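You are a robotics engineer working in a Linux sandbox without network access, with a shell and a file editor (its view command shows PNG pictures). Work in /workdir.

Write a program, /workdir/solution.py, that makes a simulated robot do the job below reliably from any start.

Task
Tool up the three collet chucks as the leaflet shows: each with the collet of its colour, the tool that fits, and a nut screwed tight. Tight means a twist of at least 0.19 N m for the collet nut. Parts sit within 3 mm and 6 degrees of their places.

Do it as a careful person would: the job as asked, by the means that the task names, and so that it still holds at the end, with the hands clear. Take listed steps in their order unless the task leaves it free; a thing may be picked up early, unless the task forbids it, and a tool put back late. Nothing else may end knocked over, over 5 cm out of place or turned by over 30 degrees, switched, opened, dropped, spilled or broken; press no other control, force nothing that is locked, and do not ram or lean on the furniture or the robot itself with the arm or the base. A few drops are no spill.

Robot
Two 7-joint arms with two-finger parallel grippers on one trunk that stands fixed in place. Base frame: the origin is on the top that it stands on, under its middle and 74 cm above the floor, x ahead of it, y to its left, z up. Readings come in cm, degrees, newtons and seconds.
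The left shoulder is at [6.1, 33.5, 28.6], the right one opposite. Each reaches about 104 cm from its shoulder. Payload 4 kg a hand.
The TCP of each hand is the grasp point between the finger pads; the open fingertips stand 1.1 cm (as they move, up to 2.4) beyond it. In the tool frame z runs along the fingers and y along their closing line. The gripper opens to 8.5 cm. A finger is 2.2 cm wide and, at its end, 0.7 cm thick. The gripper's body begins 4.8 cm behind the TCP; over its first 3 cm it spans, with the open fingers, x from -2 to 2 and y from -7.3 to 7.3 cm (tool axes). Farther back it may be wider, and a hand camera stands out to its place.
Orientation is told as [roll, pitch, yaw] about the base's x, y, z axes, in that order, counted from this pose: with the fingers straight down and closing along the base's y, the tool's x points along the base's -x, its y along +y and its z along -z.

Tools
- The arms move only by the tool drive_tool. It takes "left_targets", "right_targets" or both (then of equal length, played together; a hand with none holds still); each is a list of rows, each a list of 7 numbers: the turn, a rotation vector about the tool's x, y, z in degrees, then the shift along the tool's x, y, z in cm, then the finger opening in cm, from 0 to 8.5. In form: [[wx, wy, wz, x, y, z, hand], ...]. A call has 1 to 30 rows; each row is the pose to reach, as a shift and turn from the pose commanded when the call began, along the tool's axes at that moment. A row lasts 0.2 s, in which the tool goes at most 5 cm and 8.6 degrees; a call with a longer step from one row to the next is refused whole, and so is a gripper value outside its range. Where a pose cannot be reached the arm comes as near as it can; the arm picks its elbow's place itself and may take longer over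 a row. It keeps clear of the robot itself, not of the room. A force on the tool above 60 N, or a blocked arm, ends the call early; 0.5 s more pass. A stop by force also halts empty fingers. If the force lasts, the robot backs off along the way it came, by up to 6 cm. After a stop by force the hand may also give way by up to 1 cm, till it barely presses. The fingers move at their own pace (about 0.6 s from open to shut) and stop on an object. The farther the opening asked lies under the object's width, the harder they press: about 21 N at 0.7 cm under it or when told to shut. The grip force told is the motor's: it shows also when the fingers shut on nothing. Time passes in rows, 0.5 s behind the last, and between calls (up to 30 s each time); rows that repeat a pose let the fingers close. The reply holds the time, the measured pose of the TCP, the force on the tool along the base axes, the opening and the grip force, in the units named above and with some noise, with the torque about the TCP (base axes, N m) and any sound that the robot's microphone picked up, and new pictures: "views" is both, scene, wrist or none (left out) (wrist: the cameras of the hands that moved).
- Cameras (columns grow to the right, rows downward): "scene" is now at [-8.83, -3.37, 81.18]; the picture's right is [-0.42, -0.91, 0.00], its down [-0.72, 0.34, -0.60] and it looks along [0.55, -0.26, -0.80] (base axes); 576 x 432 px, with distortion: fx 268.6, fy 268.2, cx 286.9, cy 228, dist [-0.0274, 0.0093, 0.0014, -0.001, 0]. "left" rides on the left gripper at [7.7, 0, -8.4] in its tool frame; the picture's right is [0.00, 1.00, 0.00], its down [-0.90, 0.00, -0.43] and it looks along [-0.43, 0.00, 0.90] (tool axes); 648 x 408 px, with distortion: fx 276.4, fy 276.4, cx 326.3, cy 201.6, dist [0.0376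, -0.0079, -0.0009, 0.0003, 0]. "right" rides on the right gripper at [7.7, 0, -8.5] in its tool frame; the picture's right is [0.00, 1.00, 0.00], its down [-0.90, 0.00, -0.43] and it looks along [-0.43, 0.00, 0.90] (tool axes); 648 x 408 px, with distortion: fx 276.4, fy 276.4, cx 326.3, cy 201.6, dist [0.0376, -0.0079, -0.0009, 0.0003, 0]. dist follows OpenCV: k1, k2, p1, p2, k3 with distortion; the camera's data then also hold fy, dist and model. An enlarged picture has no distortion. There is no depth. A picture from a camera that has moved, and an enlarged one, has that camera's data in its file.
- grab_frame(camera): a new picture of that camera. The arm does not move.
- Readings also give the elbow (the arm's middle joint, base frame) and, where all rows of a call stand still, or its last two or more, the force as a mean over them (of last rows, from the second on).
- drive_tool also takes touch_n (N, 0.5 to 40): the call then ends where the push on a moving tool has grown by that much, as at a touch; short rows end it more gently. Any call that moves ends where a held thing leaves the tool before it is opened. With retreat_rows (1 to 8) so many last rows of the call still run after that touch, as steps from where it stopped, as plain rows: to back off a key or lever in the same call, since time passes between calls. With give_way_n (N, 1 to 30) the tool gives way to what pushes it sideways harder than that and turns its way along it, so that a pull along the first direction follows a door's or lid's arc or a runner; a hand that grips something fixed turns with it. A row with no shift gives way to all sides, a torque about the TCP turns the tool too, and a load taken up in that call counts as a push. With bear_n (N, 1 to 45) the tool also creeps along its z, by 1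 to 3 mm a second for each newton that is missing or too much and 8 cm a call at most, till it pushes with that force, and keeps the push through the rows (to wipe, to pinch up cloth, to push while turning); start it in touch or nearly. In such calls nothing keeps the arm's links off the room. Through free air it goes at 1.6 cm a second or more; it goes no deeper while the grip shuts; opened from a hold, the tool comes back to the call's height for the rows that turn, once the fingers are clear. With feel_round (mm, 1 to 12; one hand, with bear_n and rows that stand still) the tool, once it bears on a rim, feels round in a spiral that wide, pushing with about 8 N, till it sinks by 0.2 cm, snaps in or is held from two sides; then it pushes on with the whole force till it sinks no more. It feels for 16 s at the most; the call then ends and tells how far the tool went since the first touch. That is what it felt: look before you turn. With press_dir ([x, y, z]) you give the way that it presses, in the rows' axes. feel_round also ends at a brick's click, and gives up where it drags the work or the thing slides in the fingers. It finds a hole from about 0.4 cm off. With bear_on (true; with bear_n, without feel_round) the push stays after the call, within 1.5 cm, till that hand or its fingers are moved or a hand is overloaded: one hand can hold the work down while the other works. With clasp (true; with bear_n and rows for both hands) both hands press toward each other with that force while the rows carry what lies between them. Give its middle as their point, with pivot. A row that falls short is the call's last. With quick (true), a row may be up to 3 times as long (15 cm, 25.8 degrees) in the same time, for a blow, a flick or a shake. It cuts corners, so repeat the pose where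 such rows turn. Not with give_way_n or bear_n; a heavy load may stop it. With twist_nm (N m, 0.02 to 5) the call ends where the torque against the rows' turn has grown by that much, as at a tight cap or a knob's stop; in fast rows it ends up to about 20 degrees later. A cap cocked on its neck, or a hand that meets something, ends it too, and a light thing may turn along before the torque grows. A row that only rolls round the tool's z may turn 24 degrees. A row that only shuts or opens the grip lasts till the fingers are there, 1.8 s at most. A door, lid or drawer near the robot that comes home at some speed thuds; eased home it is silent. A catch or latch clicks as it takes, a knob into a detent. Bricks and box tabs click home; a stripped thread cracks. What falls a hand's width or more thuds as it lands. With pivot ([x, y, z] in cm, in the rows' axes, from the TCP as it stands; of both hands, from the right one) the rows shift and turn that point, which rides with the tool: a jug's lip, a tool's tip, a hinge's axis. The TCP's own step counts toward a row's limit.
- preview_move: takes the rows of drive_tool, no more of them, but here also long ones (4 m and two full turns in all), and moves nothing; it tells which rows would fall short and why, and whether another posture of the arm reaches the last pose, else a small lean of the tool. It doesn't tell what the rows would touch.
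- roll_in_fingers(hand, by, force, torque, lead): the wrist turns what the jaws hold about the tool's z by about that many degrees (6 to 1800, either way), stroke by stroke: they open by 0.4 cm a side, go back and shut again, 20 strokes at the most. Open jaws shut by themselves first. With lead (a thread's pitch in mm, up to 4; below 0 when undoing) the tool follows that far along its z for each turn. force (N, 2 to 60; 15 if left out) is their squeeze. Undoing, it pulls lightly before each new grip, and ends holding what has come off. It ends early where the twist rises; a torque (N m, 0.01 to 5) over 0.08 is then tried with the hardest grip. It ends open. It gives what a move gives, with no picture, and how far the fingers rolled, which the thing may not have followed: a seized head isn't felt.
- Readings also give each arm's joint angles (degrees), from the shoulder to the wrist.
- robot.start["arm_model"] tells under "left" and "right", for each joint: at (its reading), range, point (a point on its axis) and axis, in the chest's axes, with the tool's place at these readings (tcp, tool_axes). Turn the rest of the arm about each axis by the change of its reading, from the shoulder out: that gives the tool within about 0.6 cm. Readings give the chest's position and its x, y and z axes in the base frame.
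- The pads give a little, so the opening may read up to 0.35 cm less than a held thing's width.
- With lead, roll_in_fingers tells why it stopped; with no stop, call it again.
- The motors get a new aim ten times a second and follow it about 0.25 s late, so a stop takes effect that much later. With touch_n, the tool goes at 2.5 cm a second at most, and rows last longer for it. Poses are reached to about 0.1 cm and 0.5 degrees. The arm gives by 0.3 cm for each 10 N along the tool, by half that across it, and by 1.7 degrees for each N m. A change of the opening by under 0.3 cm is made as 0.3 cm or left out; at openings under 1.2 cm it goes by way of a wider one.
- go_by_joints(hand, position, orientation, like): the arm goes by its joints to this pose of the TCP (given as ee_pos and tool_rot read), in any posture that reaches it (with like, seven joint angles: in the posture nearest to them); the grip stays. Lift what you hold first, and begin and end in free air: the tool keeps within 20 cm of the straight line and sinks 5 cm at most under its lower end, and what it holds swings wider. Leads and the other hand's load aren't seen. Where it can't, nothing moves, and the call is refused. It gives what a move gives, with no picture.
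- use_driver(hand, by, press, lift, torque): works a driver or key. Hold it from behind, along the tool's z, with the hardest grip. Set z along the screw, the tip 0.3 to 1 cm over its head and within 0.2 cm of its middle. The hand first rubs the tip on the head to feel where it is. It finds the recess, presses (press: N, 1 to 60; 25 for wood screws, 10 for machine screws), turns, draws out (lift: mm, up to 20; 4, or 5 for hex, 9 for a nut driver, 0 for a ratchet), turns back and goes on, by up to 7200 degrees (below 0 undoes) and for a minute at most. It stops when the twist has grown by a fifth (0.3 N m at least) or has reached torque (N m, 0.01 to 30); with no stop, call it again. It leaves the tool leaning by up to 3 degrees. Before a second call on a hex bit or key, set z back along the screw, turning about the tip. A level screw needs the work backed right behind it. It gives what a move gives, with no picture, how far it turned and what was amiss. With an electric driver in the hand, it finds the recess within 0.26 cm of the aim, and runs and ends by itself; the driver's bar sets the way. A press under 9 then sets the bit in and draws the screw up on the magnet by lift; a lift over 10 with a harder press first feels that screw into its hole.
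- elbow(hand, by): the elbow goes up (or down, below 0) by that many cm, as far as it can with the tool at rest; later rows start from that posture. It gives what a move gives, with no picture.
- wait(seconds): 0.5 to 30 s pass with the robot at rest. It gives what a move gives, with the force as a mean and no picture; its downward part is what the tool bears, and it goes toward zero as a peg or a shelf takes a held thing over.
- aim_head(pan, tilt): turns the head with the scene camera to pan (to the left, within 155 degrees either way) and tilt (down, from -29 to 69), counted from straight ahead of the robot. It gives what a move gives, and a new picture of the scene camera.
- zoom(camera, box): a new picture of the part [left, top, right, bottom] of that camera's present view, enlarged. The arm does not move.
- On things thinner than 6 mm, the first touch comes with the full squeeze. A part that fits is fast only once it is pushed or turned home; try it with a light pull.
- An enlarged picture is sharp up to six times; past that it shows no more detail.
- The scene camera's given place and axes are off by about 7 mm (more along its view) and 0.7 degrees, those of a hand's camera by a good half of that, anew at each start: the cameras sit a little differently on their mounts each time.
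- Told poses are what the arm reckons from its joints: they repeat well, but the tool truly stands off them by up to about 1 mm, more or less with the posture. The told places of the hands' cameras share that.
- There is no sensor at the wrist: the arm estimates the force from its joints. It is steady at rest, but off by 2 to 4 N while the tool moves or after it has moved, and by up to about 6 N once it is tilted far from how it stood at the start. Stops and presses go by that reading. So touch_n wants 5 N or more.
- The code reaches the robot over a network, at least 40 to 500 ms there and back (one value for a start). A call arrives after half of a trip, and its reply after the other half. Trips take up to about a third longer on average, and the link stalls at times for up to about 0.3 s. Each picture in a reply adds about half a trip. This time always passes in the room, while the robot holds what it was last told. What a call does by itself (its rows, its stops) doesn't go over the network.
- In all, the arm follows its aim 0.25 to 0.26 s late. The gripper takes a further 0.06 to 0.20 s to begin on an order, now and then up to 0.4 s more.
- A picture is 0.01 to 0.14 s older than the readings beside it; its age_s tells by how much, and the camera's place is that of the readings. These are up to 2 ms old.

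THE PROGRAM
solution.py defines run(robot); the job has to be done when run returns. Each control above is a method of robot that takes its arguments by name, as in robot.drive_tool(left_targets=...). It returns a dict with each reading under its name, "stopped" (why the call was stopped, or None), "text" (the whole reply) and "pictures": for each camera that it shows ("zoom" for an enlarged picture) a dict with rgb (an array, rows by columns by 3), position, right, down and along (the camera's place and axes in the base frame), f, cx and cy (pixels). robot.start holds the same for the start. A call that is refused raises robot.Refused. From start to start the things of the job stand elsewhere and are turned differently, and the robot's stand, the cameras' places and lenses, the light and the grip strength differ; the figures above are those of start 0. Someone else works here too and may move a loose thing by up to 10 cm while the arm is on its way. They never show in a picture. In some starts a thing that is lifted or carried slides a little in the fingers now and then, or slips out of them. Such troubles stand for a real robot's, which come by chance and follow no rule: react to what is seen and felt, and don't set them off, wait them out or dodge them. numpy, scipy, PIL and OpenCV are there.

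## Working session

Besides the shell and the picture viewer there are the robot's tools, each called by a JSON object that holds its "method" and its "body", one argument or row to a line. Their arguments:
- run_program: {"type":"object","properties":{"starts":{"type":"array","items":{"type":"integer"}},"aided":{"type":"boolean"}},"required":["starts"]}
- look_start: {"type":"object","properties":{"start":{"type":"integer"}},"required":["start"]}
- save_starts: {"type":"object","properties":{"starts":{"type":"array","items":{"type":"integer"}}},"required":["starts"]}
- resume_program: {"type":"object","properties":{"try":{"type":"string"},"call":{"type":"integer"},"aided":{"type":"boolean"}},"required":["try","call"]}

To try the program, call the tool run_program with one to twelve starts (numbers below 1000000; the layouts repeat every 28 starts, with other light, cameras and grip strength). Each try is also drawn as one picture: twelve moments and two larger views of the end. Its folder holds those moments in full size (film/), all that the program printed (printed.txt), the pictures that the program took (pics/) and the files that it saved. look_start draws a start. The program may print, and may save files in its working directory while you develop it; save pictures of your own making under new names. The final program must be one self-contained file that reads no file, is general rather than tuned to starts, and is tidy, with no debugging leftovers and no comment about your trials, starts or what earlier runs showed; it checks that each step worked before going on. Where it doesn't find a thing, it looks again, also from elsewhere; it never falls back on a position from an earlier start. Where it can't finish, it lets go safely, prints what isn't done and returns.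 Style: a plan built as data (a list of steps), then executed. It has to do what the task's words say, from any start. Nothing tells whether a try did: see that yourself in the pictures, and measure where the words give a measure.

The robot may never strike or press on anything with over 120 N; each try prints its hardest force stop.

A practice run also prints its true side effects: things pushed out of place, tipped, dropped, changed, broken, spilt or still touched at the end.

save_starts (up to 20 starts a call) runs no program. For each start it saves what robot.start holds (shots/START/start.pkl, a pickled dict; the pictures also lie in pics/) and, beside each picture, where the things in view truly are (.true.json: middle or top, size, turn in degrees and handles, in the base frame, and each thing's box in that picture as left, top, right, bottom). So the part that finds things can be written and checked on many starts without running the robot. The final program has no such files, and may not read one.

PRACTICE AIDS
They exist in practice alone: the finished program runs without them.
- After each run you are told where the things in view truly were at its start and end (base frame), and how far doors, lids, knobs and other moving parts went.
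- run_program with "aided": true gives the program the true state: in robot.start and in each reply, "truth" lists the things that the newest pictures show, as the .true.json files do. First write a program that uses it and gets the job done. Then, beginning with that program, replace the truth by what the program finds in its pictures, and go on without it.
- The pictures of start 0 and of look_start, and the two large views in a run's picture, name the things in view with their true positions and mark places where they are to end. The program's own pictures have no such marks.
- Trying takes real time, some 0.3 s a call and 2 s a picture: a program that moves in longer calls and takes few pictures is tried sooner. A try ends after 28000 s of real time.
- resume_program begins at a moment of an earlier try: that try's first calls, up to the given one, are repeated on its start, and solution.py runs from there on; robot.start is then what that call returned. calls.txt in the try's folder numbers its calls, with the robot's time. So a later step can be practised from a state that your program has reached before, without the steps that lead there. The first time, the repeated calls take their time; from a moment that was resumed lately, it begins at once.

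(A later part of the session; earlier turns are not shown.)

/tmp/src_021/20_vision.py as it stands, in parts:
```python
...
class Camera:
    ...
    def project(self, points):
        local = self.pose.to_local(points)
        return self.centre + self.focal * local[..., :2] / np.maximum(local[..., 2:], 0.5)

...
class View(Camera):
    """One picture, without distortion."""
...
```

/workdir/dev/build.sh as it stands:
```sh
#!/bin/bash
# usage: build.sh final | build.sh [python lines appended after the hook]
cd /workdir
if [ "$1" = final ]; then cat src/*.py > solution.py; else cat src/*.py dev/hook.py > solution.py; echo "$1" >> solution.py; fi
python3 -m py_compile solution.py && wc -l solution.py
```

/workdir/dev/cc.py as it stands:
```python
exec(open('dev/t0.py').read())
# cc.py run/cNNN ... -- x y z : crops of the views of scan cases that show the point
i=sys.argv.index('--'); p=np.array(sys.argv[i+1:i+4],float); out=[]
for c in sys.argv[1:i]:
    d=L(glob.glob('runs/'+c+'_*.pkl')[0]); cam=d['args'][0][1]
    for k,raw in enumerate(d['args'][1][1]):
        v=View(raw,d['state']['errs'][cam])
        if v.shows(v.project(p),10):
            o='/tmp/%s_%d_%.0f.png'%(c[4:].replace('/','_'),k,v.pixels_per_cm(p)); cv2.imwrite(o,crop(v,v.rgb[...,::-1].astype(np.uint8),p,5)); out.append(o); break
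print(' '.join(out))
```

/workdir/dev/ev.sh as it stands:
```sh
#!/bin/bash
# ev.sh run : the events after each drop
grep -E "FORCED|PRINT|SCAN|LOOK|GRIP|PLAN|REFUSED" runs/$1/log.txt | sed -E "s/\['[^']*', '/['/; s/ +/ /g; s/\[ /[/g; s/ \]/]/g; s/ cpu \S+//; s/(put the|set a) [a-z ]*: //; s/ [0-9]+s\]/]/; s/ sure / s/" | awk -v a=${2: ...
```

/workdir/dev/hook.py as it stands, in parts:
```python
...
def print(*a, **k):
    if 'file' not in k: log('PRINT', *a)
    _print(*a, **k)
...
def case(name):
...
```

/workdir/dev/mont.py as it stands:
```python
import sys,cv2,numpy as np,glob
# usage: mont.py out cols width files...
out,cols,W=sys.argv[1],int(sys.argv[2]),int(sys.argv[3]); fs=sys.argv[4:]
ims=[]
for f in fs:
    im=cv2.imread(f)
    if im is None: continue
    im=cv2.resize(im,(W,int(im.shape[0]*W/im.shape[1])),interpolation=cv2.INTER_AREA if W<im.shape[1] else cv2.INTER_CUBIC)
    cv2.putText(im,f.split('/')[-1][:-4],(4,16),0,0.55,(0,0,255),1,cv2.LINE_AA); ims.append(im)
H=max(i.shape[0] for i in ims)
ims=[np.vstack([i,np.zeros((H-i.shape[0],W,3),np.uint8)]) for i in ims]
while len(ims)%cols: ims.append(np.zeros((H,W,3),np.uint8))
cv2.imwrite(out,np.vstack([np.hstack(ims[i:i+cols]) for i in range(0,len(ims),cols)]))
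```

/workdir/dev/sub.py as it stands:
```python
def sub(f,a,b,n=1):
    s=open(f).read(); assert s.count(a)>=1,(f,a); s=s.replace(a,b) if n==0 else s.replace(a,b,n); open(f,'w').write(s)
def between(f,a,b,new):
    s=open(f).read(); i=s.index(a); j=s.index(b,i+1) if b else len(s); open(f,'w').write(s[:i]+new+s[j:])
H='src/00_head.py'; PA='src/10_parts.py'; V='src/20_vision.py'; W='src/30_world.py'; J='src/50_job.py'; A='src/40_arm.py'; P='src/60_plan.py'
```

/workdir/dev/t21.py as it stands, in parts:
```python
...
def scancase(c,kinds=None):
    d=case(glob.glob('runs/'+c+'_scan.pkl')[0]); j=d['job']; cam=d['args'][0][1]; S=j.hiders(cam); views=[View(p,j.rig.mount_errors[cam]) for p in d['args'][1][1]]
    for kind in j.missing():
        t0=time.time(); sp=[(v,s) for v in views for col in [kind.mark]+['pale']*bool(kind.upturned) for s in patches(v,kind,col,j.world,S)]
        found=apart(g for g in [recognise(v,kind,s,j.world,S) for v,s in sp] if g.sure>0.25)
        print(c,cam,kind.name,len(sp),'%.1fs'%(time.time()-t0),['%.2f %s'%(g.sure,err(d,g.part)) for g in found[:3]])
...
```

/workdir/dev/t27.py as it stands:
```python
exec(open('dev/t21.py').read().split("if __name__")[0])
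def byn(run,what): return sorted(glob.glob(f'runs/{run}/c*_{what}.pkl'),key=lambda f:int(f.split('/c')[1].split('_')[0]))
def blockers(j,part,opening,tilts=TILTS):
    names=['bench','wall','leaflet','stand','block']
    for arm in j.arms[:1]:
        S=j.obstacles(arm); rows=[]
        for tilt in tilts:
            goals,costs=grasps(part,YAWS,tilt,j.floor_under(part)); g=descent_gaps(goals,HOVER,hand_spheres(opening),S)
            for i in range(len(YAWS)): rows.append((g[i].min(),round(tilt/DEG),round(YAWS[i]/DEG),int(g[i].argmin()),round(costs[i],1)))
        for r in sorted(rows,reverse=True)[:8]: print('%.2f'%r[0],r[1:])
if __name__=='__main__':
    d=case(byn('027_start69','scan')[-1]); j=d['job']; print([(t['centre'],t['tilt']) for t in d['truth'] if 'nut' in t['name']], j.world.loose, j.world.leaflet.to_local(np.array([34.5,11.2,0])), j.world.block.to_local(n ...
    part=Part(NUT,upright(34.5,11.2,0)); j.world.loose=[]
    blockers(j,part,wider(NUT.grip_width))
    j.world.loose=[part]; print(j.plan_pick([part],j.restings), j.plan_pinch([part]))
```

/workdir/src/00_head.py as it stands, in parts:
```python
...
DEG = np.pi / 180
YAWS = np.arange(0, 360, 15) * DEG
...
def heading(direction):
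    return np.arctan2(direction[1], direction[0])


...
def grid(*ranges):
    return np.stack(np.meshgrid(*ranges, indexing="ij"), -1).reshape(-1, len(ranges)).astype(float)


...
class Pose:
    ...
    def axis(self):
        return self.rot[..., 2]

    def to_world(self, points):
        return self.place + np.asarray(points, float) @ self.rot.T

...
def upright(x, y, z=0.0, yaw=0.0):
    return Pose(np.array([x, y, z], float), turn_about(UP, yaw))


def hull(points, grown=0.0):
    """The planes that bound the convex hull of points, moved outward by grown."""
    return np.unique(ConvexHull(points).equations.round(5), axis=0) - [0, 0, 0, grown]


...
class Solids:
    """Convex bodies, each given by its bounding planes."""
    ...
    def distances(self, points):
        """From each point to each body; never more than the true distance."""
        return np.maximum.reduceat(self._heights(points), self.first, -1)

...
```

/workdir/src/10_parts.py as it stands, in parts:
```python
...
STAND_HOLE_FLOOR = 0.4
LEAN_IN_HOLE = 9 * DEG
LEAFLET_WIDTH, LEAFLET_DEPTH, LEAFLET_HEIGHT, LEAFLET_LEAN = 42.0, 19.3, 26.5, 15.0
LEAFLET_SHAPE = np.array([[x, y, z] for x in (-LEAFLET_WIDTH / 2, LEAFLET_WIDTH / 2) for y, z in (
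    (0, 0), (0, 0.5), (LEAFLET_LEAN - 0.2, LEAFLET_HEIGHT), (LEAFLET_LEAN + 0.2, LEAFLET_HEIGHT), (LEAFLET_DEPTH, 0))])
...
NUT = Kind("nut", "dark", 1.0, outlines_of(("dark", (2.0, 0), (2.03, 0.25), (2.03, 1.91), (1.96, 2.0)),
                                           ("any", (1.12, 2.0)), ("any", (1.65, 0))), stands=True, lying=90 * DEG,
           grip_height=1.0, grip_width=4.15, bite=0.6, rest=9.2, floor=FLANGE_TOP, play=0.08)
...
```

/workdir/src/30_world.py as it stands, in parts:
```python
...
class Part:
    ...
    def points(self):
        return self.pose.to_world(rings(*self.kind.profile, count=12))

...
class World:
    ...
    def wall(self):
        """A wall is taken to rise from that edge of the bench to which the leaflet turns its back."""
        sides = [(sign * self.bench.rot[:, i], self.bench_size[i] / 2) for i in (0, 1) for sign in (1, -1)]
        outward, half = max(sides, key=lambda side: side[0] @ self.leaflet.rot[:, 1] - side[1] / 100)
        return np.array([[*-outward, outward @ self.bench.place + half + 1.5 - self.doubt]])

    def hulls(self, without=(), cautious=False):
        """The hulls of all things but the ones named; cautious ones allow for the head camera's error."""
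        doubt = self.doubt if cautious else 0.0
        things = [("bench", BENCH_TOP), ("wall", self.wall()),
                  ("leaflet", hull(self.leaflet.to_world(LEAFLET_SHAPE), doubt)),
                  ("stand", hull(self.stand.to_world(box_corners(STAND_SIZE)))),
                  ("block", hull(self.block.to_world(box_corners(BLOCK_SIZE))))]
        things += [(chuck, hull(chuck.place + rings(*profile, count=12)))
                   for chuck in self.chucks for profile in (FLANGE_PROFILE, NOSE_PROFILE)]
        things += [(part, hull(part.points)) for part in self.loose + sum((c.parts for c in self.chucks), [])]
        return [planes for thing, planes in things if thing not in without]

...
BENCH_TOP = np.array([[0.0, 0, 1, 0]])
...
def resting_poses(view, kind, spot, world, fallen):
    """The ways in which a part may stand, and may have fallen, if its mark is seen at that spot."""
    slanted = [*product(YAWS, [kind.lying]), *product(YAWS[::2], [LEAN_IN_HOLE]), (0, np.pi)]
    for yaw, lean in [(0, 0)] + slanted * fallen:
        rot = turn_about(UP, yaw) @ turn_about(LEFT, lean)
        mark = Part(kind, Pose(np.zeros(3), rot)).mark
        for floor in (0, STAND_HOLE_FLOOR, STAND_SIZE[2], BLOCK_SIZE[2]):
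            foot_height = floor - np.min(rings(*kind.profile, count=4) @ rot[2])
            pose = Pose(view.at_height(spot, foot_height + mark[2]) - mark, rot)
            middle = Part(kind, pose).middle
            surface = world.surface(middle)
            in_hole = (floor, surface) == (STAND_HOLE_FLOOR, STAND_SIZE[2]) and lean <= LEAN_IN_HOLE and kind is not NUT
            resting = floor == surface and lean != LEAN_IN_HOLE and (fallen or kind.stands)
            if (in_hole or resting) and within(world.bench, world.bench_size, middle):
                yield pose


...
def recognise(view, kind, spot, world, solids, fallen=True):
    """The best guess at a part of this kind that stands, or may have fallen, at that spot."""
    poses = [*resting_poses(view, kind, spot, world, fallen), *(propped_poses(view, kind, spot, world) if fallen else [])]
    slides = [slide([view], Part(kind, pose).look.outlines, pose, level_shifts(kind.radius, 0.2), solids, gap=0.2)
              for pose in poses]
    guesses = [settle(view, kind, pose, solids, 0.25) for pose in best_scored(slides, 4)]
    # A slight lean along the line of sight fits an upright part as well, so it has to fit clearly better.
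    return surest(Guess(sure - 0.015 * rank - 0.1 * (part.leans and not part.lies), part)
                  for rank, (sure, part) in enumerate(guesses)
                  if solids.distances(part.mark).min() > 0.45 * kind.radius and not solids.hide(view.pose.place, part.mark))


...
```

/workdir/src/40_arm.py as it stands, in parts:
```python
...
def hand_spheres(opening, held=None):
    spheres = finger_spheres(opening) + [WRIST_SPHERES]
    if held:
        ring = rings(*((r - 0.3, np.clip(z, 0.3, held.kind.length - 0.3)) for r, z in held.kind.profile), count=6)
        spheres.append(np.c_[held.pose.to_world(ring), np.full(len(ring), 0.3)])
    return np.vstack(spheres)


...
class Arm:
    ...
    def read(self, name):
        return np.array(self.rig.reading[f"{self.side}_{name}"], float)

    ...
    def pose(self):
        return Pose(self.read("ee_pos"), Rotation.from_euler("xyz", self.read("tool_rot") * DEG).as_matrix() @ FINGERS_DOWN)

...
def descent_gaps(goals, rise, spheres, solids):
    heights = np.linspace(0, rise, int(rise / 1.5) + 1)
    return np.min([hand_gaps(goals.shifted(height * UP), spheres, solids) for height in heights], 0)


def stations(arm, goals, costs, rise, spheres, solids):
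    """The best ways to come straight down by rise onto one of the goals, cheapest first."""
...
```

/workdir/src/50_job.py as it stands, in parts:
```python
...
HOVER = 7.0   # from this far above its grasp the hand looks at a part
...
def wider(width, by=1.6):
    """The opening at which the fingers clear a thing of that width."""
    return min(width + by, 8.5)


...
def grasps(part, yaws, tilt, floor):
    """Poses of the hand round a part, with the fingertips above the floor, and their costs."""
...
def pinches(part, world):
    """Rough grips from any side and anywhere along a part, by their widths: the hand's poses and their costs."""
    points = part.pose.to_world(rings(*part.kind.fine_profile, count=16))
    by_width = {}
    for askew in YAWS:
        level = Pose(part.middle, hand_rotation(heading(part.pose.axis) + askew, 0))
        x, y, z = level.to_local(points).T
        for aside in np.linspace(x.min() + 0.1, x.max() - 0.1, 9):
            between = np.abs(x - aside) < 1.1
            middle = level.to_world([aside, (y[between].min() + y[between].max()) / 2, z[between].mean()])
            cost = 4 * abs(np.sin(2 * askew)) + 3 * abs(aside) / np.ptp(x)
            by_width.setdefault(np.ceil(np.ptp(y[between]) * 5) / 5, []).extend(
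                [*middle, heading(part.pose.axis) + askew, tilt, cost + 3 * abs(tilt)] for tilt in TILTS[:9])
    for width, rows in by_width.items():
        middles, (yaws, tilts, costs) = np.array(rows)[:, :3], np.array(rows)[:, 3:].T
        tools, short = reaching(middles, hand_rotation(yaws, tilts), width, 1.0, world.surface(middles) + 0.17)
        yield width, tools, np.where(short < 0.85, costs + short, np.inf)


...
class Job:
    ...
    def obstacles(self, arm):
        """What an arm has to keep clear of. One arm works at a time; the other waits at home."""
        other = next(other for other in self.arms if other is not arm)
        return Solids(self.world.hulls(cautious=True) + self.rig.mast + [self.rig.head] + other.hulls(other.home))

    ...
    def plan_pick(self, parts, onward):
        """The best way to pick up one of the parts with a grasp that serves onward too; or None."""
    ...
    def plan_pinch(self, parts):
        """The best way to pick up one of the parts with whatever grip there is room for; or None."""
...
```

```bash
cd /workdir; python3 dev/mont.py /tmp/m.png 3 420 runs/027_start69/o608_look.jpg runs/027_start69/o613_grip.jpg runs/027_start69/o619_look.jpg; sed -n '/^\[605/,/^\[615/p' runs/027_start69/log.txt | cut -c1-210 | head -30
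```

```text
[605 1340s] SCAN scene ['nut [34.72 12.58  1.  ] sl0.0 ERR [ 0.02 -0.02  0.  ] tilt 0'] missing [] cpu 1.0
[605 1340s] SURVEY [('nut', [34.7, 12.6, 1.0], 0)] missing []
[605 1340s] PLAN nut [34.72 12.58  1.  ] sl0.0 ERR [ 0.02 -0.02  0.  ] tilt 0 right ROUGH 3.8 cost 8.7 tilt 7 cpu 1.5
[606 1347s]    drive r [28.76, -7.87, 68.09] [27.7, -3.7, -35.5] w 3.8 F [-0.6, -1.0, 2.0] T -0.22 q [ 49   0   1  38   0 114  98] 
[607 1351s]    go_by r [34.71, 14.35, 9.62] [0.2, 7.1, -89.9] w 3.8 F [-1.3, -1.5, 0.9] T 0.02 q [58 41  2 88 -7 45 38] 
[607 1351s] AT cost 8.7 cpu 0.0
[608 1351s] LOOK True nut [34.67 12.52  1.  ] sl0.0 ERR [-0.03 -0.08  0.  ] tilt 0 sure 0.83
[609 1353s]    drive r [34.72, 14.33, 9.66] [-0.3, 7.1, -89.9] w 3.8 F [0.0, -1.6, 0.6] T -0.05 q [57 41  1 88 -7 45 39] 
[609 1353s]   GL r [-0.04 -0.04  0.03] [0.05 0.02 0.01] [0.1  0.3  0.14]
[610 1358s]    drive r [34.67, 14.31, 2.6] [0.0, 6.6, -90.3] w 3.8 F [-0.8, -0.7, 2.0] T -0.26 q [57 48  1 90 -7 37 38] 
[610 1358s]   GL r [-0.05 -0.02 -7.01] [-0.    0.   -0.05] [-0.4  0.  -0.3]
[612 1360s]    drive r [34.68, 14.33, 2.62] [0.0, 6.6, -90.3] w 0.0 F [0.9, -1.5, 1.2] T -0.12 q [57 48  1 90 -7 37 38] 
[613 1361s]    drive r [34.67, 14.32, 2.6] [0.0, 6.6, -90.3] w 3.8 F [0.8, -2.1, 0.8] T -0.12 q [57 48  1 90 -7 37 38] 
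[613 1361s] GRIP False nut [34.67 12.52  1.  ] sl0.0 ERR [0.17 1.32 0.  ] tilt 0 sure 0.34 None
[614 1364s]    drive r [34.65, 14.23, 9.65] [0.0, 6.6, -90.3] w 3.8 F [0.0, -1.2, -0.3] T -0.39 q [57 41  1 88 -6 46 37] 
[614 1364s]   GL r [0. 0. 7.] [-0.02 -0.09  0.05] [0. 0. 0.]
[614 1364s] PLAN nut [34.67 12.52  1.  ] sl0.0 ERR [0.17 1.32 0.  ] tilt 0 left ROUGH 3.8 cost 9.2 tilt 7 cpu 1.7
[615 1371s]    go_by r [28.73, -7.89, 68.15] [17.9, 22.0, -91.7] w 3.8 F [0.0, -0.8, 0.6] T -0.23 q [ 48   0   0  38   0 114  37] 
```

View /tmp/m.png

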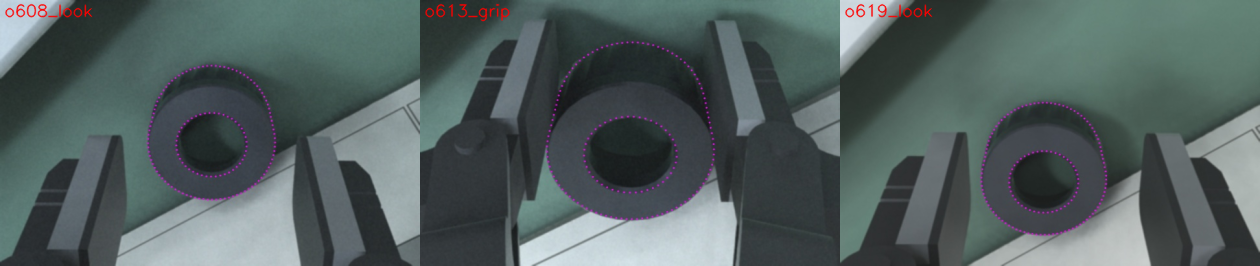

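```bash
cd /workdir; cat > dev/t28.py <<'E'
exec(open('dev/t27.py').read().split("if __name__")[0])
out=[]
for f in byn('027_start69','scan')[-10:-8]+byn('027_start71','scan')[-6:-4]:
    d=case(f); j=d['job']; cam=d['args'][0][1]; v=View(d['args'][1][1][0],j.rig.mount_errors[cam]); im=np.ascontiguousarray(v.rgb[...,::-1].astype(np.uint8))
    for z in (0,0.5):
        pts=j.world.leaflet.to_world(grid(np.linspace(-21,21,85),[0],[z]))
        for p in v.project(pts): cv2.circle(im,tuple(int(x*16) for x in p),12,(255,0,255) if z else (0,0,255),-1,cv2.LINE_AA,4)
    print(f,cam,[t for t in d['truth'] if 'leaf' in t['name']][-1:], j.world.leaflet.to_world([0,LEAFLET_DEPTH/2,0]), heading(j.world.leaflet.rot[:,0])/DEG)
    out.append('/tmp/l%d.png'%len(out)); cv2.imwrite(out[-1],im)
E
python3 dev/t28.py; python3 dev/mont.py /tmp/m.png 2 648 /tmp/l0.png /tmp/l1.png
```

```text
Traceback (most recent call last):
  File "/workdir/dev/t28.py", line 1, in <module>
    exec(open('dev/t27.py').read().split("if __name__")[0])
    ~~~~^^^^^^^^^^^^^^^^^^^^^^^^^^^^^^^^^^^^^^^^^^^^^^^^^^^
  File "<string>", line 1
    exec(open('dev/t21.py').read().split("
                                         ^
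SyntaxError: unterminated string literal (detected at line 1)
[ WARN:0@0.008] global loadsave.cpp:275 findDecoder imread_('/tmp/l0.png'): can't open/read file: check file path/integrity
[ WARN:0@0.008] global loadsave.cpp:275 findDecoder imread_('/tmp/l1.png'): can't open/read file: check file path/integrity
Traceback (most recent call last):
  File "/workdir/dev/mont.py", line 10, in <module>
    H=max(i.shape[0] for i in ims)
ValueError: max() iterable argument is empty
```

View /tmp/m.png

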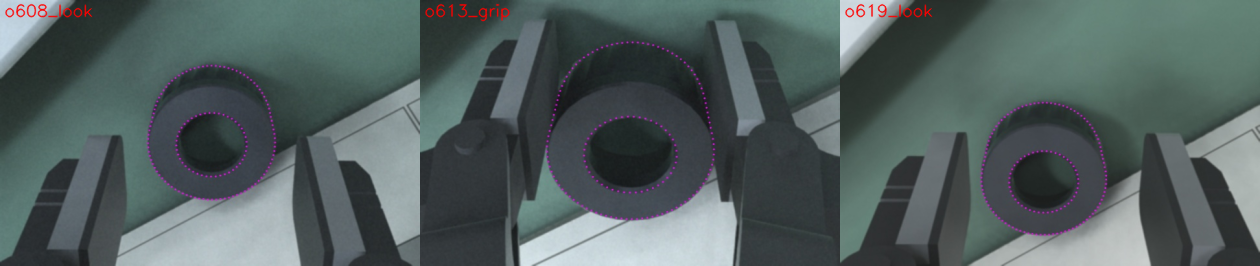

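```bash
cd /workdir; cat > dev/lib.py <<'E'
exec(open('dev/t21.py').read().rsplit("if __name__",1)[0])
exec('def byn'+open('dev/t27.py').read().split('def byn')[1].rsplit("if __name__",1)[0])
E
sed -i "1s/.*/exec(open('dev\/lib.py').read())/" dev/t28.py; python3 dev/t28.py; python3 dev/mont.py /tmp/m.png 2 648 /tmp/l0.png /tmp/l1.png
```

```text
runs/027_start69/c641_scan.pkl left [{'name': 'leaflet', 'centre': [52.1, 8.7, 13.3], 'size': [42.0, 19.3, 26.5], 'yaw': -147.0, 'tilt': 0, 'foot_top_z': [0.0, 26.5], 'n': 641}] [51.71  9.45  0.  ] -148.17072206631497
runs/027_start69/c643_scan.pkl left [{'name': 'leaflet', 'centre': [52.1, 8.7, 13.3], 'size': [42.0, 19.3, 26.5], 'yaw': -147.0, 'tilt': 0, 'foot_top_z': [0.0, 26.5], 'n': 643}] [51.71  9.45  0.  ] -148.17072206631497
runs/027_start71/c1385_scan.pkl left [{'name': 'leaflet', 'centre': [54.4, 10.9, 13.3], 'size': [42.0, 19.3, 26.5], 'yaw': -102.0, 'tilt': 0, 'foot_top_z': [0.0, 26.5], 'n': 1382}] [54.57 11.01  0.  ] -102.67664115469235
runs/027_start71/c1391_scan.pkl right [{'name': 'leaflet', 'centre': [54.4, 10.9, 13.3], 'size': [42.0, 19.3, 26.5], 'yaw': -102.0, 'tilt': 0, 'foot_top_z': [0.0, 26.5], 'n': 1382}] [54.57 11.01  0.  ] -102.67664115469235
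```

View /tmp/m.png

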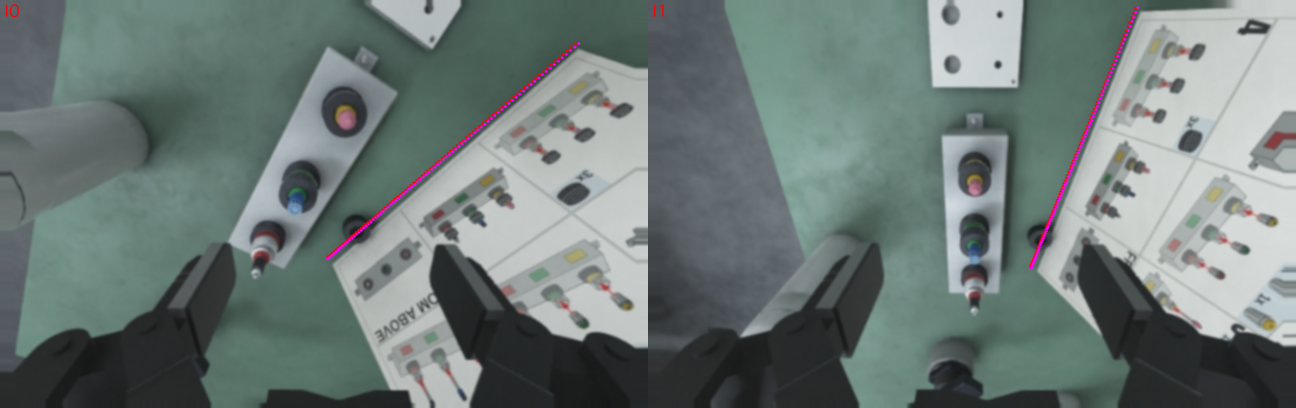

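```bash
cd /workdir; cp -r src /tmp/src_027; cat > /tmp/e.py <<'E'
exec(open('dev/sub.py').read())
sub(W,'''        doubt = self.doubt if cautious else 0.0
        things = [("bench", BENCH_TOP), ("wall", self.wall()),
                  ("leaflet", hull(self.leaflet.to_world(LEAFLET_SHAPE), doubt)),
''','''        leaflet = hull(self.leaflet.to_world(LEAFLET_SHAPE))
        if cautious:  # The leaflet stands no nearer than a part at its foot allows.
            room = [Solids([leaflet]).distances(part.points).min() for part in self.loose]
            leaflet[:, 3] -= max(min([self.doubt] + room), -0.4)
        things = [("bench", BENCH_TOP), ("wall", self.wall()), ("leaflet", leaflet),
''')
sub(H,'''def hull(points, grown=0.0):
    """The planes that bound the convex hull of points, moved outward by grown."""
    return np.unique(ConvexHull(points).equations.round(5), axis=0) - [0, 0, 0, grown]
''','''def hull(points):
    """The planes that bound the convex hull of points."""
    return np.unique(ConvexHull(points).equations.round(5), axis=0)
''')
sub(PA,'''LEAN_IN_HOLE = 9 * DEG
''','''LEAN_IN_HOLE = 9 * DEG
LEAN_ON_TAB = 20 * DEG
''')
sub(W,'''    slanted = [*product(YAWS, [kind.lying]), *product(YAWS[::2], [LEAN_IN_HOLE]), (0, np.pi)]
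''','''    askew = [LEAN_ON_TAB, np.pi - LEAN_ON_TAB] if kind is NUT else [LEAN_IN_HOLE]
    slanted = [*product(YAWS, [kind.lying]), *product(YAWS[::2], askew), (0, np.pi)]
''')
sub(W,'''0.1 * (part.leans and not part.lies), part)''','''0.1 * (part.leans and abs(part.pose.axis[2]) > 0.9), part)''')
sub(J,'''            between = np.abs(x - aside) < 1.1
''','''            between, inner = np.abs(x - aside) < 1.1, np.abs(x - aside) < 0.7
            if not part.lies and np.ptp(y[between]) - np.ptp(y[inner]) > 0.15:
                continue  # The pads' edges would squeeze it out.
''')
E
python3 /tmp/e.py; grep -n "hull(.*, *[0-9a-z.]*)" src/*.py | grep -v rings | head -5; cat dev/t1.py | head -8; cat dev/t24.py; dev/build.sh ""
```

```text
import glob,pickle,json,time,sys
for f in sorted(glob.glob('src/*.py')): exec(compile(open(f).read(),f,'exec'))
np.set_printoptions(precision=2,suppress=True,linewidth=160)
L=lambda f: pickle.load(open(f,'rb'))
NONE=Solids([BENCH_TOP])
def draw(view,outlines,pose,im=None,col=(0,0,255),solids=NONE):
    if im is None: im=np.ascontiguousarray(view.rgb[...,::-1].astype(np.uint8))
    for o in outlines:
exec(open('dev/t21.py').read().split("if __name__")[0])
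def errl(d,p): return err(d,p)+' hd %.0f'%(heading(p.pose.axis)/DEG)
import sys
from multiprocessing import Pool
def one(f):
    d=case(f); j=d['job']; side=d['args'][0][1]; part=j.world.loose[d['args'][1][2]]; arm=next(a for a in j.arms if a.side==side)
    if not d['pics']: return None
    j.rig.zoom=lambda *a: View(d['pics'][0][1],j.rig.mount_errors[side]); j.forget=lambda *a: None
    t=tru(d,part.kind,part.middle)
    if not t: return None
    near=norm(part.middle-t['centre'])
    ok=j.look_again(arm,part); e=norm(part.middle-t['centre']); sl=slant(part.pose.axis)/DEG
    bad=(ok and (e>0.45 or min(abs(sl-t['tilt']),abs(180-sl-t['tilt']))>7)) or (not ok and near<1.5)
    return bad,'%s ok=%s near %.1f %s'%(f[5:22],ok,near,errl(d,part))
if __name__=='__main__':
    fs=sorted(sum((glob.glob('runs/%s*/c*_look_again.pkl'%r) for r in sys.argv[1:]),[]))
    with Pool(2) as p: R=[r for r in p.map(one,fs,4) if r]
    print(len(R),'cases'); [print(s) for b,s in R if b]
2058 solution.py
```

```bash
cd /workdir; cat > /tmp/e.py <<'E'
exec(open('dev/sub.py').read())
sub(J,'''        for aside in np.linspace(x.min() + 0.1, x.max() - 0.1, 9):
            between, inner = np.abs(x - aside) < 1.1, np.abs(x - aside) < 0.7
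            if not part.lies and np.ptp(y[between]) - np.ptp(y[inner]) > 0.15:
                continue  # The pads' edges would squeeze it out.
''','''        # A standing part is squeezed out unless the pads meet it where it is widest.
        for aside in np.linspace(x.min() + 0.1, x.max() - 0.1, 9) if part.lies else (-0.7, 0, 0.7):
            between = np.abs(x - aside) < 1.1
''')
E
python3 /tmp/e.py; cat > dev/t29.py <<'E'
exec(open('dev/lib.py').read())
for c in ('c500','c504','c513','c563','c567','c582','c587'): scancase('027_start71/'+c)
d=case(byn('027_start69','scan')[-1]); j=d['job']
part=Part(NUT,upright(34.5,11.2,0)); j.world.loose=[part]
blockers(j,part,wider(NUT.grip_width))
p=j.plan_pick([part],j.restings); print(p and p.stations[0].cost)
E
python3 dev/t29.py; nproc
```

```text
027_start71/c500 scene nut 16 2.0s ['0.77 nut [18.9 -9.6  1.6] sl158 ERR [-0.03 -0.13  0.13] tilt 163', '0.33 nut [39.6 72.6  2. ] sl89 ERR [19.58 56.1  -7.56] tilt 0']
027_start71/c504 right nut 5 1.7s ['0.63 nut [19.  -9.1  1.6] sl161 ERR [0.13 0.4  0.12] tilt 163', '0.30 nut [25.8  7.8  2. ] sl89 ERR [ 5.85 -8.74 -7.57] tilt 0']
027_start71/c513 right nut 8 1.9s ['0.65 nut [25.5 -5.6  2. ] sl94 ERR [6.63 3.86 0.53] tilt 163', '0.44 nut [18.7 -9.7  1. ] sl180 ERR [-0.18 -0.18 -0.5 ] tilt 163']
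027_start71/c563 scene nut 15 1.8s ['0.98 nut [-12.9  42.9   2. ] sl90 ERR [-32.94  26.42  -7.57] tilt 0', '0.76 nut [18.9 -9.6  1.6] sl158 ERR [-0.03 -0.13  0.13] tilt 163', '0.31 nut [39.4 72.6  2. ] sl89 ERR [19.38 56.09 -7.57] tilt 0']
027_start71/c567 left nut 3 1.0s ['0.68 nut [19.1 -9.1  1.6] sl160 ERR [0.24 0.43 0.12] tilt 163', '0.28 nut [25.4  3.7  2. ] sl88 ERR [ 5.42  6.15 -7.57] tilt 0']
027_start71/c582 left nut 4 1.0s ['0.62 nut [19.1 -9.   1.6] sl158 ERR [0.21 0.48 0.11] tilt 163']
027_start71/c587 right nut 9 2.4s ['0.53 nut [18.6 -9.5  1. ] sl180 ERR [-0.25 -0.04 -0.5 ] tilt 163', '0.26 nut [25.4 -4.   2. ] sl86 ERR [6.54 5.51 0.53] tilt 163']
0.07 (-14, 120, 2, np.float64(0.4))
-0.07 (-22, 135, 2, np.float64(1.0))
-0.19 (-14, 135, 2, np.float64(0.4))
-0.29 (7, 315, 2, np.float64(0.0))
-0.29 (0, 300, 16, np.float64(0.0))
-0.34 (0, 315, 2, np.float64(0.0))
-0.35 (-14, 105, 2, np.float64(0.4))
-0.50 (0, 285, 2, np.float64(0.0))
None
2
```

```bash
cd /workdir; cat > dev/t29.py <<'E'
exec(open('dev/lib.py').read())
d=case(byn('027_start69','scan')[-1]); j=d['job']
part=Part(NUT,upright(34.5,11.2,0)); j.world.loose=[part]
p=j.plan_pinch([part]); print(p and (p.stations[0].cost,p.opening))
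arm=j.arms[0]; S=j.obstacles(arm)
for yaw in (115,120,122,125,130,295,300,302,305,310):
  for tilt in (-22,-18,-14,-7,0,7,14):
    goals,costs=grasps(part,np.array([yaw*DEG]),tilt*DEG,0); g=descent_gaps(goals,HOVER,hand_spheres(5.0),S)[0]
    if g.min()>-0.2: print(yaw,tilt,'%.2f'%g.min(),g.argmin(),'%.2f'%g[2])
E
python3 dev/t29.py;  python3 dev/cc.py 027_start71/c563 -- -12.9 42.9 2
```

```text
(np.float64(11.70230482838057), np.float64(5.0))
115 -18 -0.05 16 0.09
115 -14 0.04 2 0.04
120 -18 0.09 16 0.30
120 -14 0.07 2 0.07
122 -18 0.16 16 0.37
122 -14 0.07 2 0.07
125 -18 0.24 2 0.24
125 -14 0.07 2 0.07
130 -22 0.08 2 0.08
130 -18 0.03 2 0.03
130 -14 -0.02 2 -0.02
305 0 -0.17 8 0.07
310 0 -0.14 2 -0.14
```

```bash
cd /workdir; time python3 dev/t24.py 026 027 2>&1 | cut -c1-150 | tail -30
```

```text
371 cases
027_start66/c073_ ok=True near 0.5 yellow collet [35.1  8.6  1.5] sl81 ERR [-0.14 -0.05  0.43] tilt 83 hd 165
027_start71/c240_ ok=True near 0.4 deburring brush [41.2  8.8  0.3] sl82 ERR [-0.03  0.19 -0.42] tilt 86 hd 35
027_start71/c254_ ok=True near 0.4 deburring brush [41.2  8.8  0.3] sl81 ERR [-0.05  0.2  -0.42] tilt 86 hd 35
027_start71/c722_ ok=False near 0.5 nut [19.  -9.6  1. ] sl0 ERR [ 0.1  -0.08 -0.5 ] tilt 163 hd 0
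027_start71/c757_ ok=False near 0.7 nut [19.4 -9.4  1. ] sl0 ERR [ 0.49  0.09 -0.5 ] tilt 163 hd 0
027_start76/c164_ ok=True near 0.2 grinding point [48.6 -5.   0.5] sl82 ERR [ 0.01 -0.1  -0.28] tilt 91 hd 179
027_start76/c404_ ok=False near 0.4 nut [32.5 10.2 10.6] sl0 ERR [-0.19 -0.06  0.34] tilt 3 hd 69
027_start76/c465_ ok=False near 0.4 nut [32.5 10.2 10.6] sl0 ERR [-0.2  -0.05  0.35] tilt 3 hd 71
027_start76/c525_ ok=False near 0.4 nut [32.5 10.2 10.7] sl0 ERR [-0.21 -0.05  0.35] tilt 3 hd 68
real	0m35.885s
user	1m7.965s
sys	0m2.195s
```

```bash
cd /workdir; W=160 dev/ev.sh 027_start63 215 260 | head -20; sed -n '225,232p' runs/027_start63/calls.txt | cut -c1-120; echo; sed -n '480,500p' runs/027_start71/calls.txt | cut -c1-100; ls runs/027_start63/c2[2-3]*; ls runs/027_start69/c6[0-2]*
```

```text
[230] SCAN scene ['red collet [9.5 -27.89 1.23] sl85.1 ERR [-0.2 -0.19 0.13] tilt 83'] missing []
[230] PLAN red collet [9.5 -27.89 1.23] sl85.1 ERR [-0.2 -0.19 0.13] tilt 83 left cost 6.1 tilt 30
[233] REFUSED go_by_joints was refused: it found no way there; nothing moved {'hand': 'left', 'position': array([9., -26., 10.]), 'orientation': array([-0., -30
[234] REFUSED go_by_joints was refused: it found no way there; nothing moved {'hand': 'left', 'position': array([9., -26., 10.]), 'orientation': array([-0., -30
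[236] LOOK True red collet [9.59 -27.58 1.28] sl82.8 ERR [-0.11 0.12 0.18] tilt 83 s1.04
[241] GRIP False red collet [9.59 -27.58 1.28] sl82.8 ERR [-0.11 0.12 0.18] tilt 83 s1.00 None
[242] PLAN red collet [9.59 -27.58 1.28] sl82.8 ERR [-0.11 0.12 0.18] tilt 83 left cost 7.5 tilt 45
[242] REFUSED go_by_joints was refused: it found no way there; nothing moved {'hand': 'left', 'position': array([9., -26., 10.]), 'orientation': array([-0., 45.
[243] REFUSED go_by_joints was refused: it found no way there; nothing moved {'hand': 'left', 'position': array([9., -26., 10.]), 'orientation': array([-0., 45.
[244] REFUSED go_by_joints was refused: it found no way there; nothing moved {'hand': 'left', 'position': array([9., -26., 10.]), 'orientation': array([-0., 45.
[244] REFUSED go_by_joints was refused: it found no way there; nothing moved {'hand': 'left', 'position': array([5., -25., 8.]), 'orientation': array([-11., 39.
[245] REFUSED go_by_joints was refused: it found no way there; nothing moved {'hand': 'left', 'position': array([5., -25., 8.]), 'orientation': array([-11., 39.
[246] REFUSED go_by_joints was refused: it found no way there; nothing moved {'hand': 'left', 'position': array([9., -26., 10.]), 'orientation': array([-0., 45.
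[247] REFUSED go_by_joints was refused: it found no way there; nothing moved {'hand': 'left', 'position': array([9., -26., 10.]), 'orientation': array([-0., 45.
[247] REFUSED go_by_joints was refused: it found no way there; nothing moved {'hand': 'left', 'position': array([8., -26., 9.]), 'orientation': array([-4., 43.,
[248] REFUSED go_by_joints was refused: it found no way there; nothing moved {'hand': 'left', 'position': array([9., -26., 10.]), 'orientation': array([-0., 45.
[250] LOOK True red collet [9.62 -27.78 1.29] sl80.5 ERR [-0.08 -0.08 0.19] tilt 83 s0.86
[250] PLAN red collet [9.62 -27.78 1.29] sl80.5 ERR [-0.08 -0.08 0.19] tilt 83 left cost 7.3 tilt 30
[250] REFUSED go_by_joints was refused: it found no way there; nothing moved {'hand': 'left', 'position': array([9., -26., 10.]), 'orientation': array([-0., -30
[251] REFUSED go_by_joints was refused: it found no way there; nothing moved {'hand': 'left', 'position': array([9., -26., 10.]), 'orientation': array([-0., -30
225 424.9 s zoom
226 425.1 s zoom
227 425.5 s zoom
228 425.8 s zoom
229 426.1 s zoom
230 438.1 s zoom
231 440.2 s drive_tool
232 446.4 s go_by_joints

480 1103.7 s zoom
481 1105.4 s drive_tool
482 1109.1 s drive_tool
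483 1110.6 s drive_tool
484 1111.7 s drive_tool
485 1113.0 s drive_tool
486 1116.0 s go_by_joints
487 1118.7 s go_by_joints
488 1118.9 s zoom
489 1119.3 s zoom
490 1119.5 s zoom
491 1119.8 s zoom
492 1120.1 s zoom
493 1120.4 s zoom
494 1120.7 s zoom
495 1121.0 s zoom
496 1121.2 s zoom
497 1121.5 s zoom
498 1121.8 s zoom
499 1122.1 s zoom
500 1122.3 s zoom
runs/027_start63/c229_scan.pkl
runs/027_start63/c235_look_again.pkl
runs/027_start63/c238_grip.pkl
runs/027_start69/c605_scan.pkl
runs/027_start69/c607_look_again.pkl
runs/027_start69/c610_grip.pkl
runs/027_start69/c618_look_again.pkl
runs/027_start69/c621_inspect.pkl
```

```bash
cd /workdir; grep -v zoom runs/027_start63/calls.txt | awk '$1<=230' | tail -2; grep -v zoom runs/027_start69/calls.txt | awk '$1<=605' | tail -2; grep -E "STEP" runs/027_start63/log.txt | tail -1; grep -E "STEP" runs/027_start71/log.txt | awk '{n=substr($1,2)+0} n<=500' | tail -1;  grep -E "STEP" runs/027_start69/log.txt | awk '{n=substr($1,2)+0} n<=605' | tail -1; dev/build.sh "CAP=400; RESUME(('027_start63/c229',7,7),('027_start71/c500',15,16),('027_start69/c605',15,16))"
```

```text
213 418.5 s go_by_joints
214 421.4 s go_by_joints
587 1336.0 s drive_tool
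588 1340.0 s go_by_joints
[199 386s] STEP 7 put the red collet into the red chuck
[472 1087s] STEP 13 set a nut on the green chuck
[575 1309s] STEP 15 set a nut on the red chuck
2057 solution.py
```

```bash
cd /workdir; dev/build.sh "CAP=400; RESUME(('027_start63/c229',7,7),('027_start71/c500',13,14),('027_start69/c605',15,16))"
```

```text
2057 solution.py
```

{"method": "resume_program", "body": {
  "try": "027_start63",
  "call": 214,
  "aided": true
}}

```text
start 63: the program ran to its end; ended at 534 s after 77 calls; force stops 0; side effects: none; picture: runs/028_start63/film.png
truly, at the start (base frame, cm): yellow collet middle [58.6, -3.5, 1.7], turned -107.0 degrees; grinding point middle [20.0, -7.0, 3.9], turned 0.0 degrees; green collet middle [33.4, -0.1, 1.7], turned 89.0 degrees; deburring brush middle [25.5, -7.0, 3.9], turned 0.0 degrees; red collet middle [6.4, -12.0, 1.7], turned 135.0 degrees; edge finder middle [14.5, -7.0, 3.9], turned 0.0 degrees; collet nut middle [71.2, -12.0, 1.0], turned -99.0 degrees; collet nut middle [70.0, 0.2, 1.0], turned -89.0 degrees; collet nut middle [81.4, -24.7, 1.0], turned -72.0 degrees; leaflet middle [44.9, 17.4, 13.3], turned 8.0 degrees
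truly, at the end (base frame, cm): yellow collet middle [48.3, -28.4, 1.1], turned -170.0 degrees; grinding point middle [20.0, -7.0, 3.9], turned 0.0 degrees; green collet middle [48.0, -10.0, 8.9], turned -53.0 degrees; deburring brush middle [25.5, -7.0, 3.9], turned 0.0 degrees; red collet middle [57.5, -10.0, 8.9], turned 128.0 degrees; edge finder middle [14.5, -7.0, 3.9], turned 0.0 degrees; collet nut middle [71.2, -12.0, 1.0], turned -99.0 degrees; collet nut middle [70.0, 0.2, 1.0], turned -89.0 degrees; collet nut middle [81.4, -24.7, 1.0], turned -72.0 degrees; leaflet middle [44.9, 17.4, 13.3], turned 8.0 degrees
put the red collet into the red chuck: the red collet slipped out of the fingers
All three chucks are tooled up.
```

{"method": "resume_program", "body": {
  "try": "027_start71",
  "call": 487,
  "aided": true
}}

```text
start 71: the program ran to its end; ended at 1750 s after 197 calls; force stops 0; side effects: none; picture: runs/029_start71/film.png
truly, at the start (base frame, cm): yellow collet middle [30.8, 13.1, 1.7], turned 30.0 degrees; grinding point middle [23.0, 35.0, 3.9], turned -90.0 degrees; green collet middle [31.6, 44.5, 1.7], turned 8.0 degrees; deburring brush middle [23.0, 29.5, 3.9], turned -90.0 degrees; red collet middle [31.9, 36.3, 1.7], turned -153.0 degrees; edge finder middle [23.0, 40.5, 3.9], turned -90.0 degrees; collet nut middle [10.8, -8.3, 1.0], turned 109.0 degrees; collet nut middle [22.7, -14.7, 1.0], turned -156.0 degrees; collet nut middle [16.2, -41.4, 1.0], turned 8.0 degrees; leaflet middle [54.4, 10.9, 13.3], turned -102.0 degrees
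truly, at the end (base frame, cm): yellow collet middle [20.0, 16.5, 8.9], turned 31.0 degrees; grinding point middle [20.0, 16.5, 10.1], turned 151.0 degrees; green collet middle [20.0, 7.0, 8.9], turned -76.0 degrees; deburring brush middle [20.1, 7.0, 10.1], turned 27.0 degrees; red collet middle [20.0, -2.5, 8.9], turned 113.0 degrees; edge finder middle [20.0, -2.5, 10.1], turned -61.0 degrees; collet nut middle [20.0, 16.5, 9.6], turned 30.0 degrees; collet nut middle [20.0, 7.0, 9.6], turned 105.0 degrees; collet nut middle [20.0, -2.5, 9.6], turned -1.0 degrees; leaflet middle [54.4, 10.9, 13.3], turned -102.0 degrees
set a nut on the green chuck: no clear way for the left arm
set a nut on the green chuck: no clear way for the left arm
All three chucks are tooled up.
```

{"method": "resume_program", "body": {
  "try": "027_start69",
  "call": 588,
  "aided": true
}}

```text
start 69: the program ran to its end; ended at 1561 s after 58 calls; force stops 0; side effects: none; picture: runs/030_start69/film.png
truly, at the start (base frame, cm): yellow collet middle [35.0, 54.2, 1.7], turned 178.0 degrees; grinding point middle [51.6, 40.3, 3.9], turned -135.0 degrees; green collet middle [65.6, 49.3, 1.7], turned 95.0 degrees; deburring brush middle [47.7, 36.4, 3.9], turned -135.0 degrees; red collet middle [52.0, 55.8, 1.7], turned 82.0 degrees; edge finder middle [55.5, 44.2, 3.9], turned -135.0 degrees; collet nut middle [30.9, 14.5, 1.0], turned 139.0 degrees; collet nut middle [21.4, -1.4, 1.0], turned 95.0 degrees; collet nut middle [4.6, -15.3, 1.0], turned 165.0 degrees; leaflet middle [51.6, 9.3, 13.3], turned -149.0 degrees
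truly, at the end (base frame, cm): yellow collet middle [36.4, 29.4, 8.9], turned 7.0 degrees; grinding point middle [36.5, 29.4, 10.1], turned 155.0 degrees; green collet middle [29.7, 22.6, 8.9], turned 48.0 degrees; deburring brush middle [48.8, 37.6, 5.3], turned -152.0 degrees; red collet middle [64.2, 55.7, 1.1], turned 4.0 degrees; edge finder middle [23.1, 15.9, 10.1], turned 151.0 degrees; collet nut middle [23.0, 15.9, 9.6], turned 69.0 degrees; collet nut middle [19.6, -3.0, 1.0], turned 98.0 degrees; collet nut middle [36.4, 29.3, 9.6], turned -144.0 degrees; leaflet middle [51.6, 9.3, 13.3], turned -149.0 degrees
All three chucks are tooled up.
```

```bash
cd /workdir; W=150 dev/ev.sh 029_start71 | head -50; grep -B3 "no clear way" runs/029_start71/log.txt | cut -c1-200
```

```text
[15] SCAN scene [] missing []
[15] PLAN nut [18.74 -9.46 1.63] sl162.6 ERR [-0.16 0.04 0.13] tilt 163 left ROUGH 5.0 cost 6.1 tilt 14
[20] LOOK True nut [18.79 -9.4 1.48] sl163.9 ERR [-0.11 0.1 -0.02] tilt 163 s0.53
[24] GRIP True nut [18.79 -9.4 1.48] sl163.9 ERR [-0.11 0.1 -0.02] tilt 163 s0.56 [-0.61 0.09 0.22]
[28] PLAN nut [18.72 -9.4 1.45] sl163.8 ERR [-0.18 0.1 -0.05] tilt 163 left ROUGH 5.0 cost 7.4 tilt 14
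[33] SCAN left [] missing ['nut']
[33] LOOK False nut [18.72 -9.4 1.45] sl163.8 ERR [-0.18 0.1 -0.05] tilt 163 s0.12
[50] SCAN scene [] missing ['nut']
[55] SCAN right [] missing ['nut']
[61] SCAN left [] missing ['nut']
[66] SCAN right [] missing ['nut']
[70] SCAN left [] missing ['nut']
[74] SCAN right [] missing ['nut']
[76] SCAN right [] missing ['nut']
[80] SCAN left [] missing ['nut']
[82] SCAN left [] missing ['nut']
[86] SCAN left [] missing ['nut']
[94] SCAN right [] missing ['nut']
[100] SCAN left [] missing ['nut']
[105] SCAN right [] missing ['nut']
[109] SCAN left [] missing ['nut']
[125] SCAN scene ['nut [18.75 -9.43 1.62] sl163.2 ERR [-0.15 0.07 0.12] tilt 163'] missing []
[125] PLAN nut [18.75 -9.43 1.62] sl163.2 ERR [-0.15 0.07 0.12] tilt 163 left ROUGH 5.2 cost 8.9 tilt 14
[129] LOOK True nut [18.84 -9.49 1.55] sl163.3 ERR [-0.06 0.01 0.05] tilt 163 s0.61
[133] GRIP True nut [18.84 -9.49 1.55] sl163.3 ERR [-0.06 -0.09 -0.05] tilt 163 s0.61 [-0.82 0.37 0.27]
[138] PLAN nut [4.02 -17. 1.52] sl165.2 ERR [0.22 0.3 0.52] tilt 180 left cost 5.7 tilt 30
[140] LOOK True nut [3.7 -17.17 1.3] sl170.2 ERR [-0.1 0.13 0.3] tilt 180 s0.82
[140] PLAN nut [3.7 -17.17 1.3] sl170.2 ERR [-0.1 0.13 0.3] tilt 180 left cost 5.0 tilt 14
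[145] LOOK True nut [3.91 -17.08 1.12] sl178.9 ERR [0.11 0.22 0.12] tilt 180 s0.90
[145] PLAN nut [3.91 -17.08 1.12] sl178.9 ERR [0.11 0.22 0.12] tilt 180 left cost 5.9 tilt 38
[148] LOOK True nut [3.98 -17.33 1.12] sl178.9 ERR [0.18 -0.03 0.12] tilt 180 s0.92
[152] GRIP True nut [3.98 -17.33 1.12] sl178.9 ERR [0.18 0.07 0.12] tilt 180 s0.47 [-0.39 -0. 0.99]
[158] PLAN nut [0.98 -16.98 2.28] sl89.7 ERR [0.08 0.02 0.28] tilt 90 left cost 4.3 tilt 45
[158] PRINT no clear way for the left arm
[158] PLAN nut [0.98 -16.98 2.28] sl89.7 ERR [0.08 0.02 0.28] tilt 90 left cost 4.6 tilt 45
[158] PRINT no clear way for the left arm
[158] PLAN nut [0.98 -16.98 2.28] sl89.7 ERR [0.08 0.02 0.28] tilt 90 right cost 4.8 tilt 45
[166] LOOK True nut [0.78 -17.09 2.1] sl91.1 ERR [-0.12 -0.09 0.1] tilt 90 s0.96
[170] GRIP True nut [0.78 -17.09 2.1] sl91.1 ERR [-0.12 0.01 0.1] tilt 90 s0.96 [-0.36 -0. 2.08]
[197] PRINT All three chucks are tooled up.
[158 1504s]    drive l [2.56, -17.0, 8.04] [-0.2, 51.9, -0.4] w 5.59 F [-2.4, -1.1, -1.5] T -0.3 q [ 66  56  -3  86 -48  71 143] 
[158 1504s]   GL l [0. 0. 5.] [ 0.02 -0.02 -0.02] [-0.  -0.1 -0.1]
[158 1504s] PLAN nut [  0.98 -16.98   2.28] sl89.7 ERR [0.08 0.02 0.28] tilt 90 left  cost 4.3 tilt 45 cpu 1.4
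[158 1504s] PRINT set a nut on the green chuck: no clear way for the left arm
[158 1504s] PLAN nut [  0.98 -16.98   2.28] sl89.7 ERR [0.08 0.02 0.28] tilt 90 left  cost 4.6 tilt 45 cpu 1.3
[158 1504s] PRINT set a nut on the green chuck: no clear way for the left arm
```

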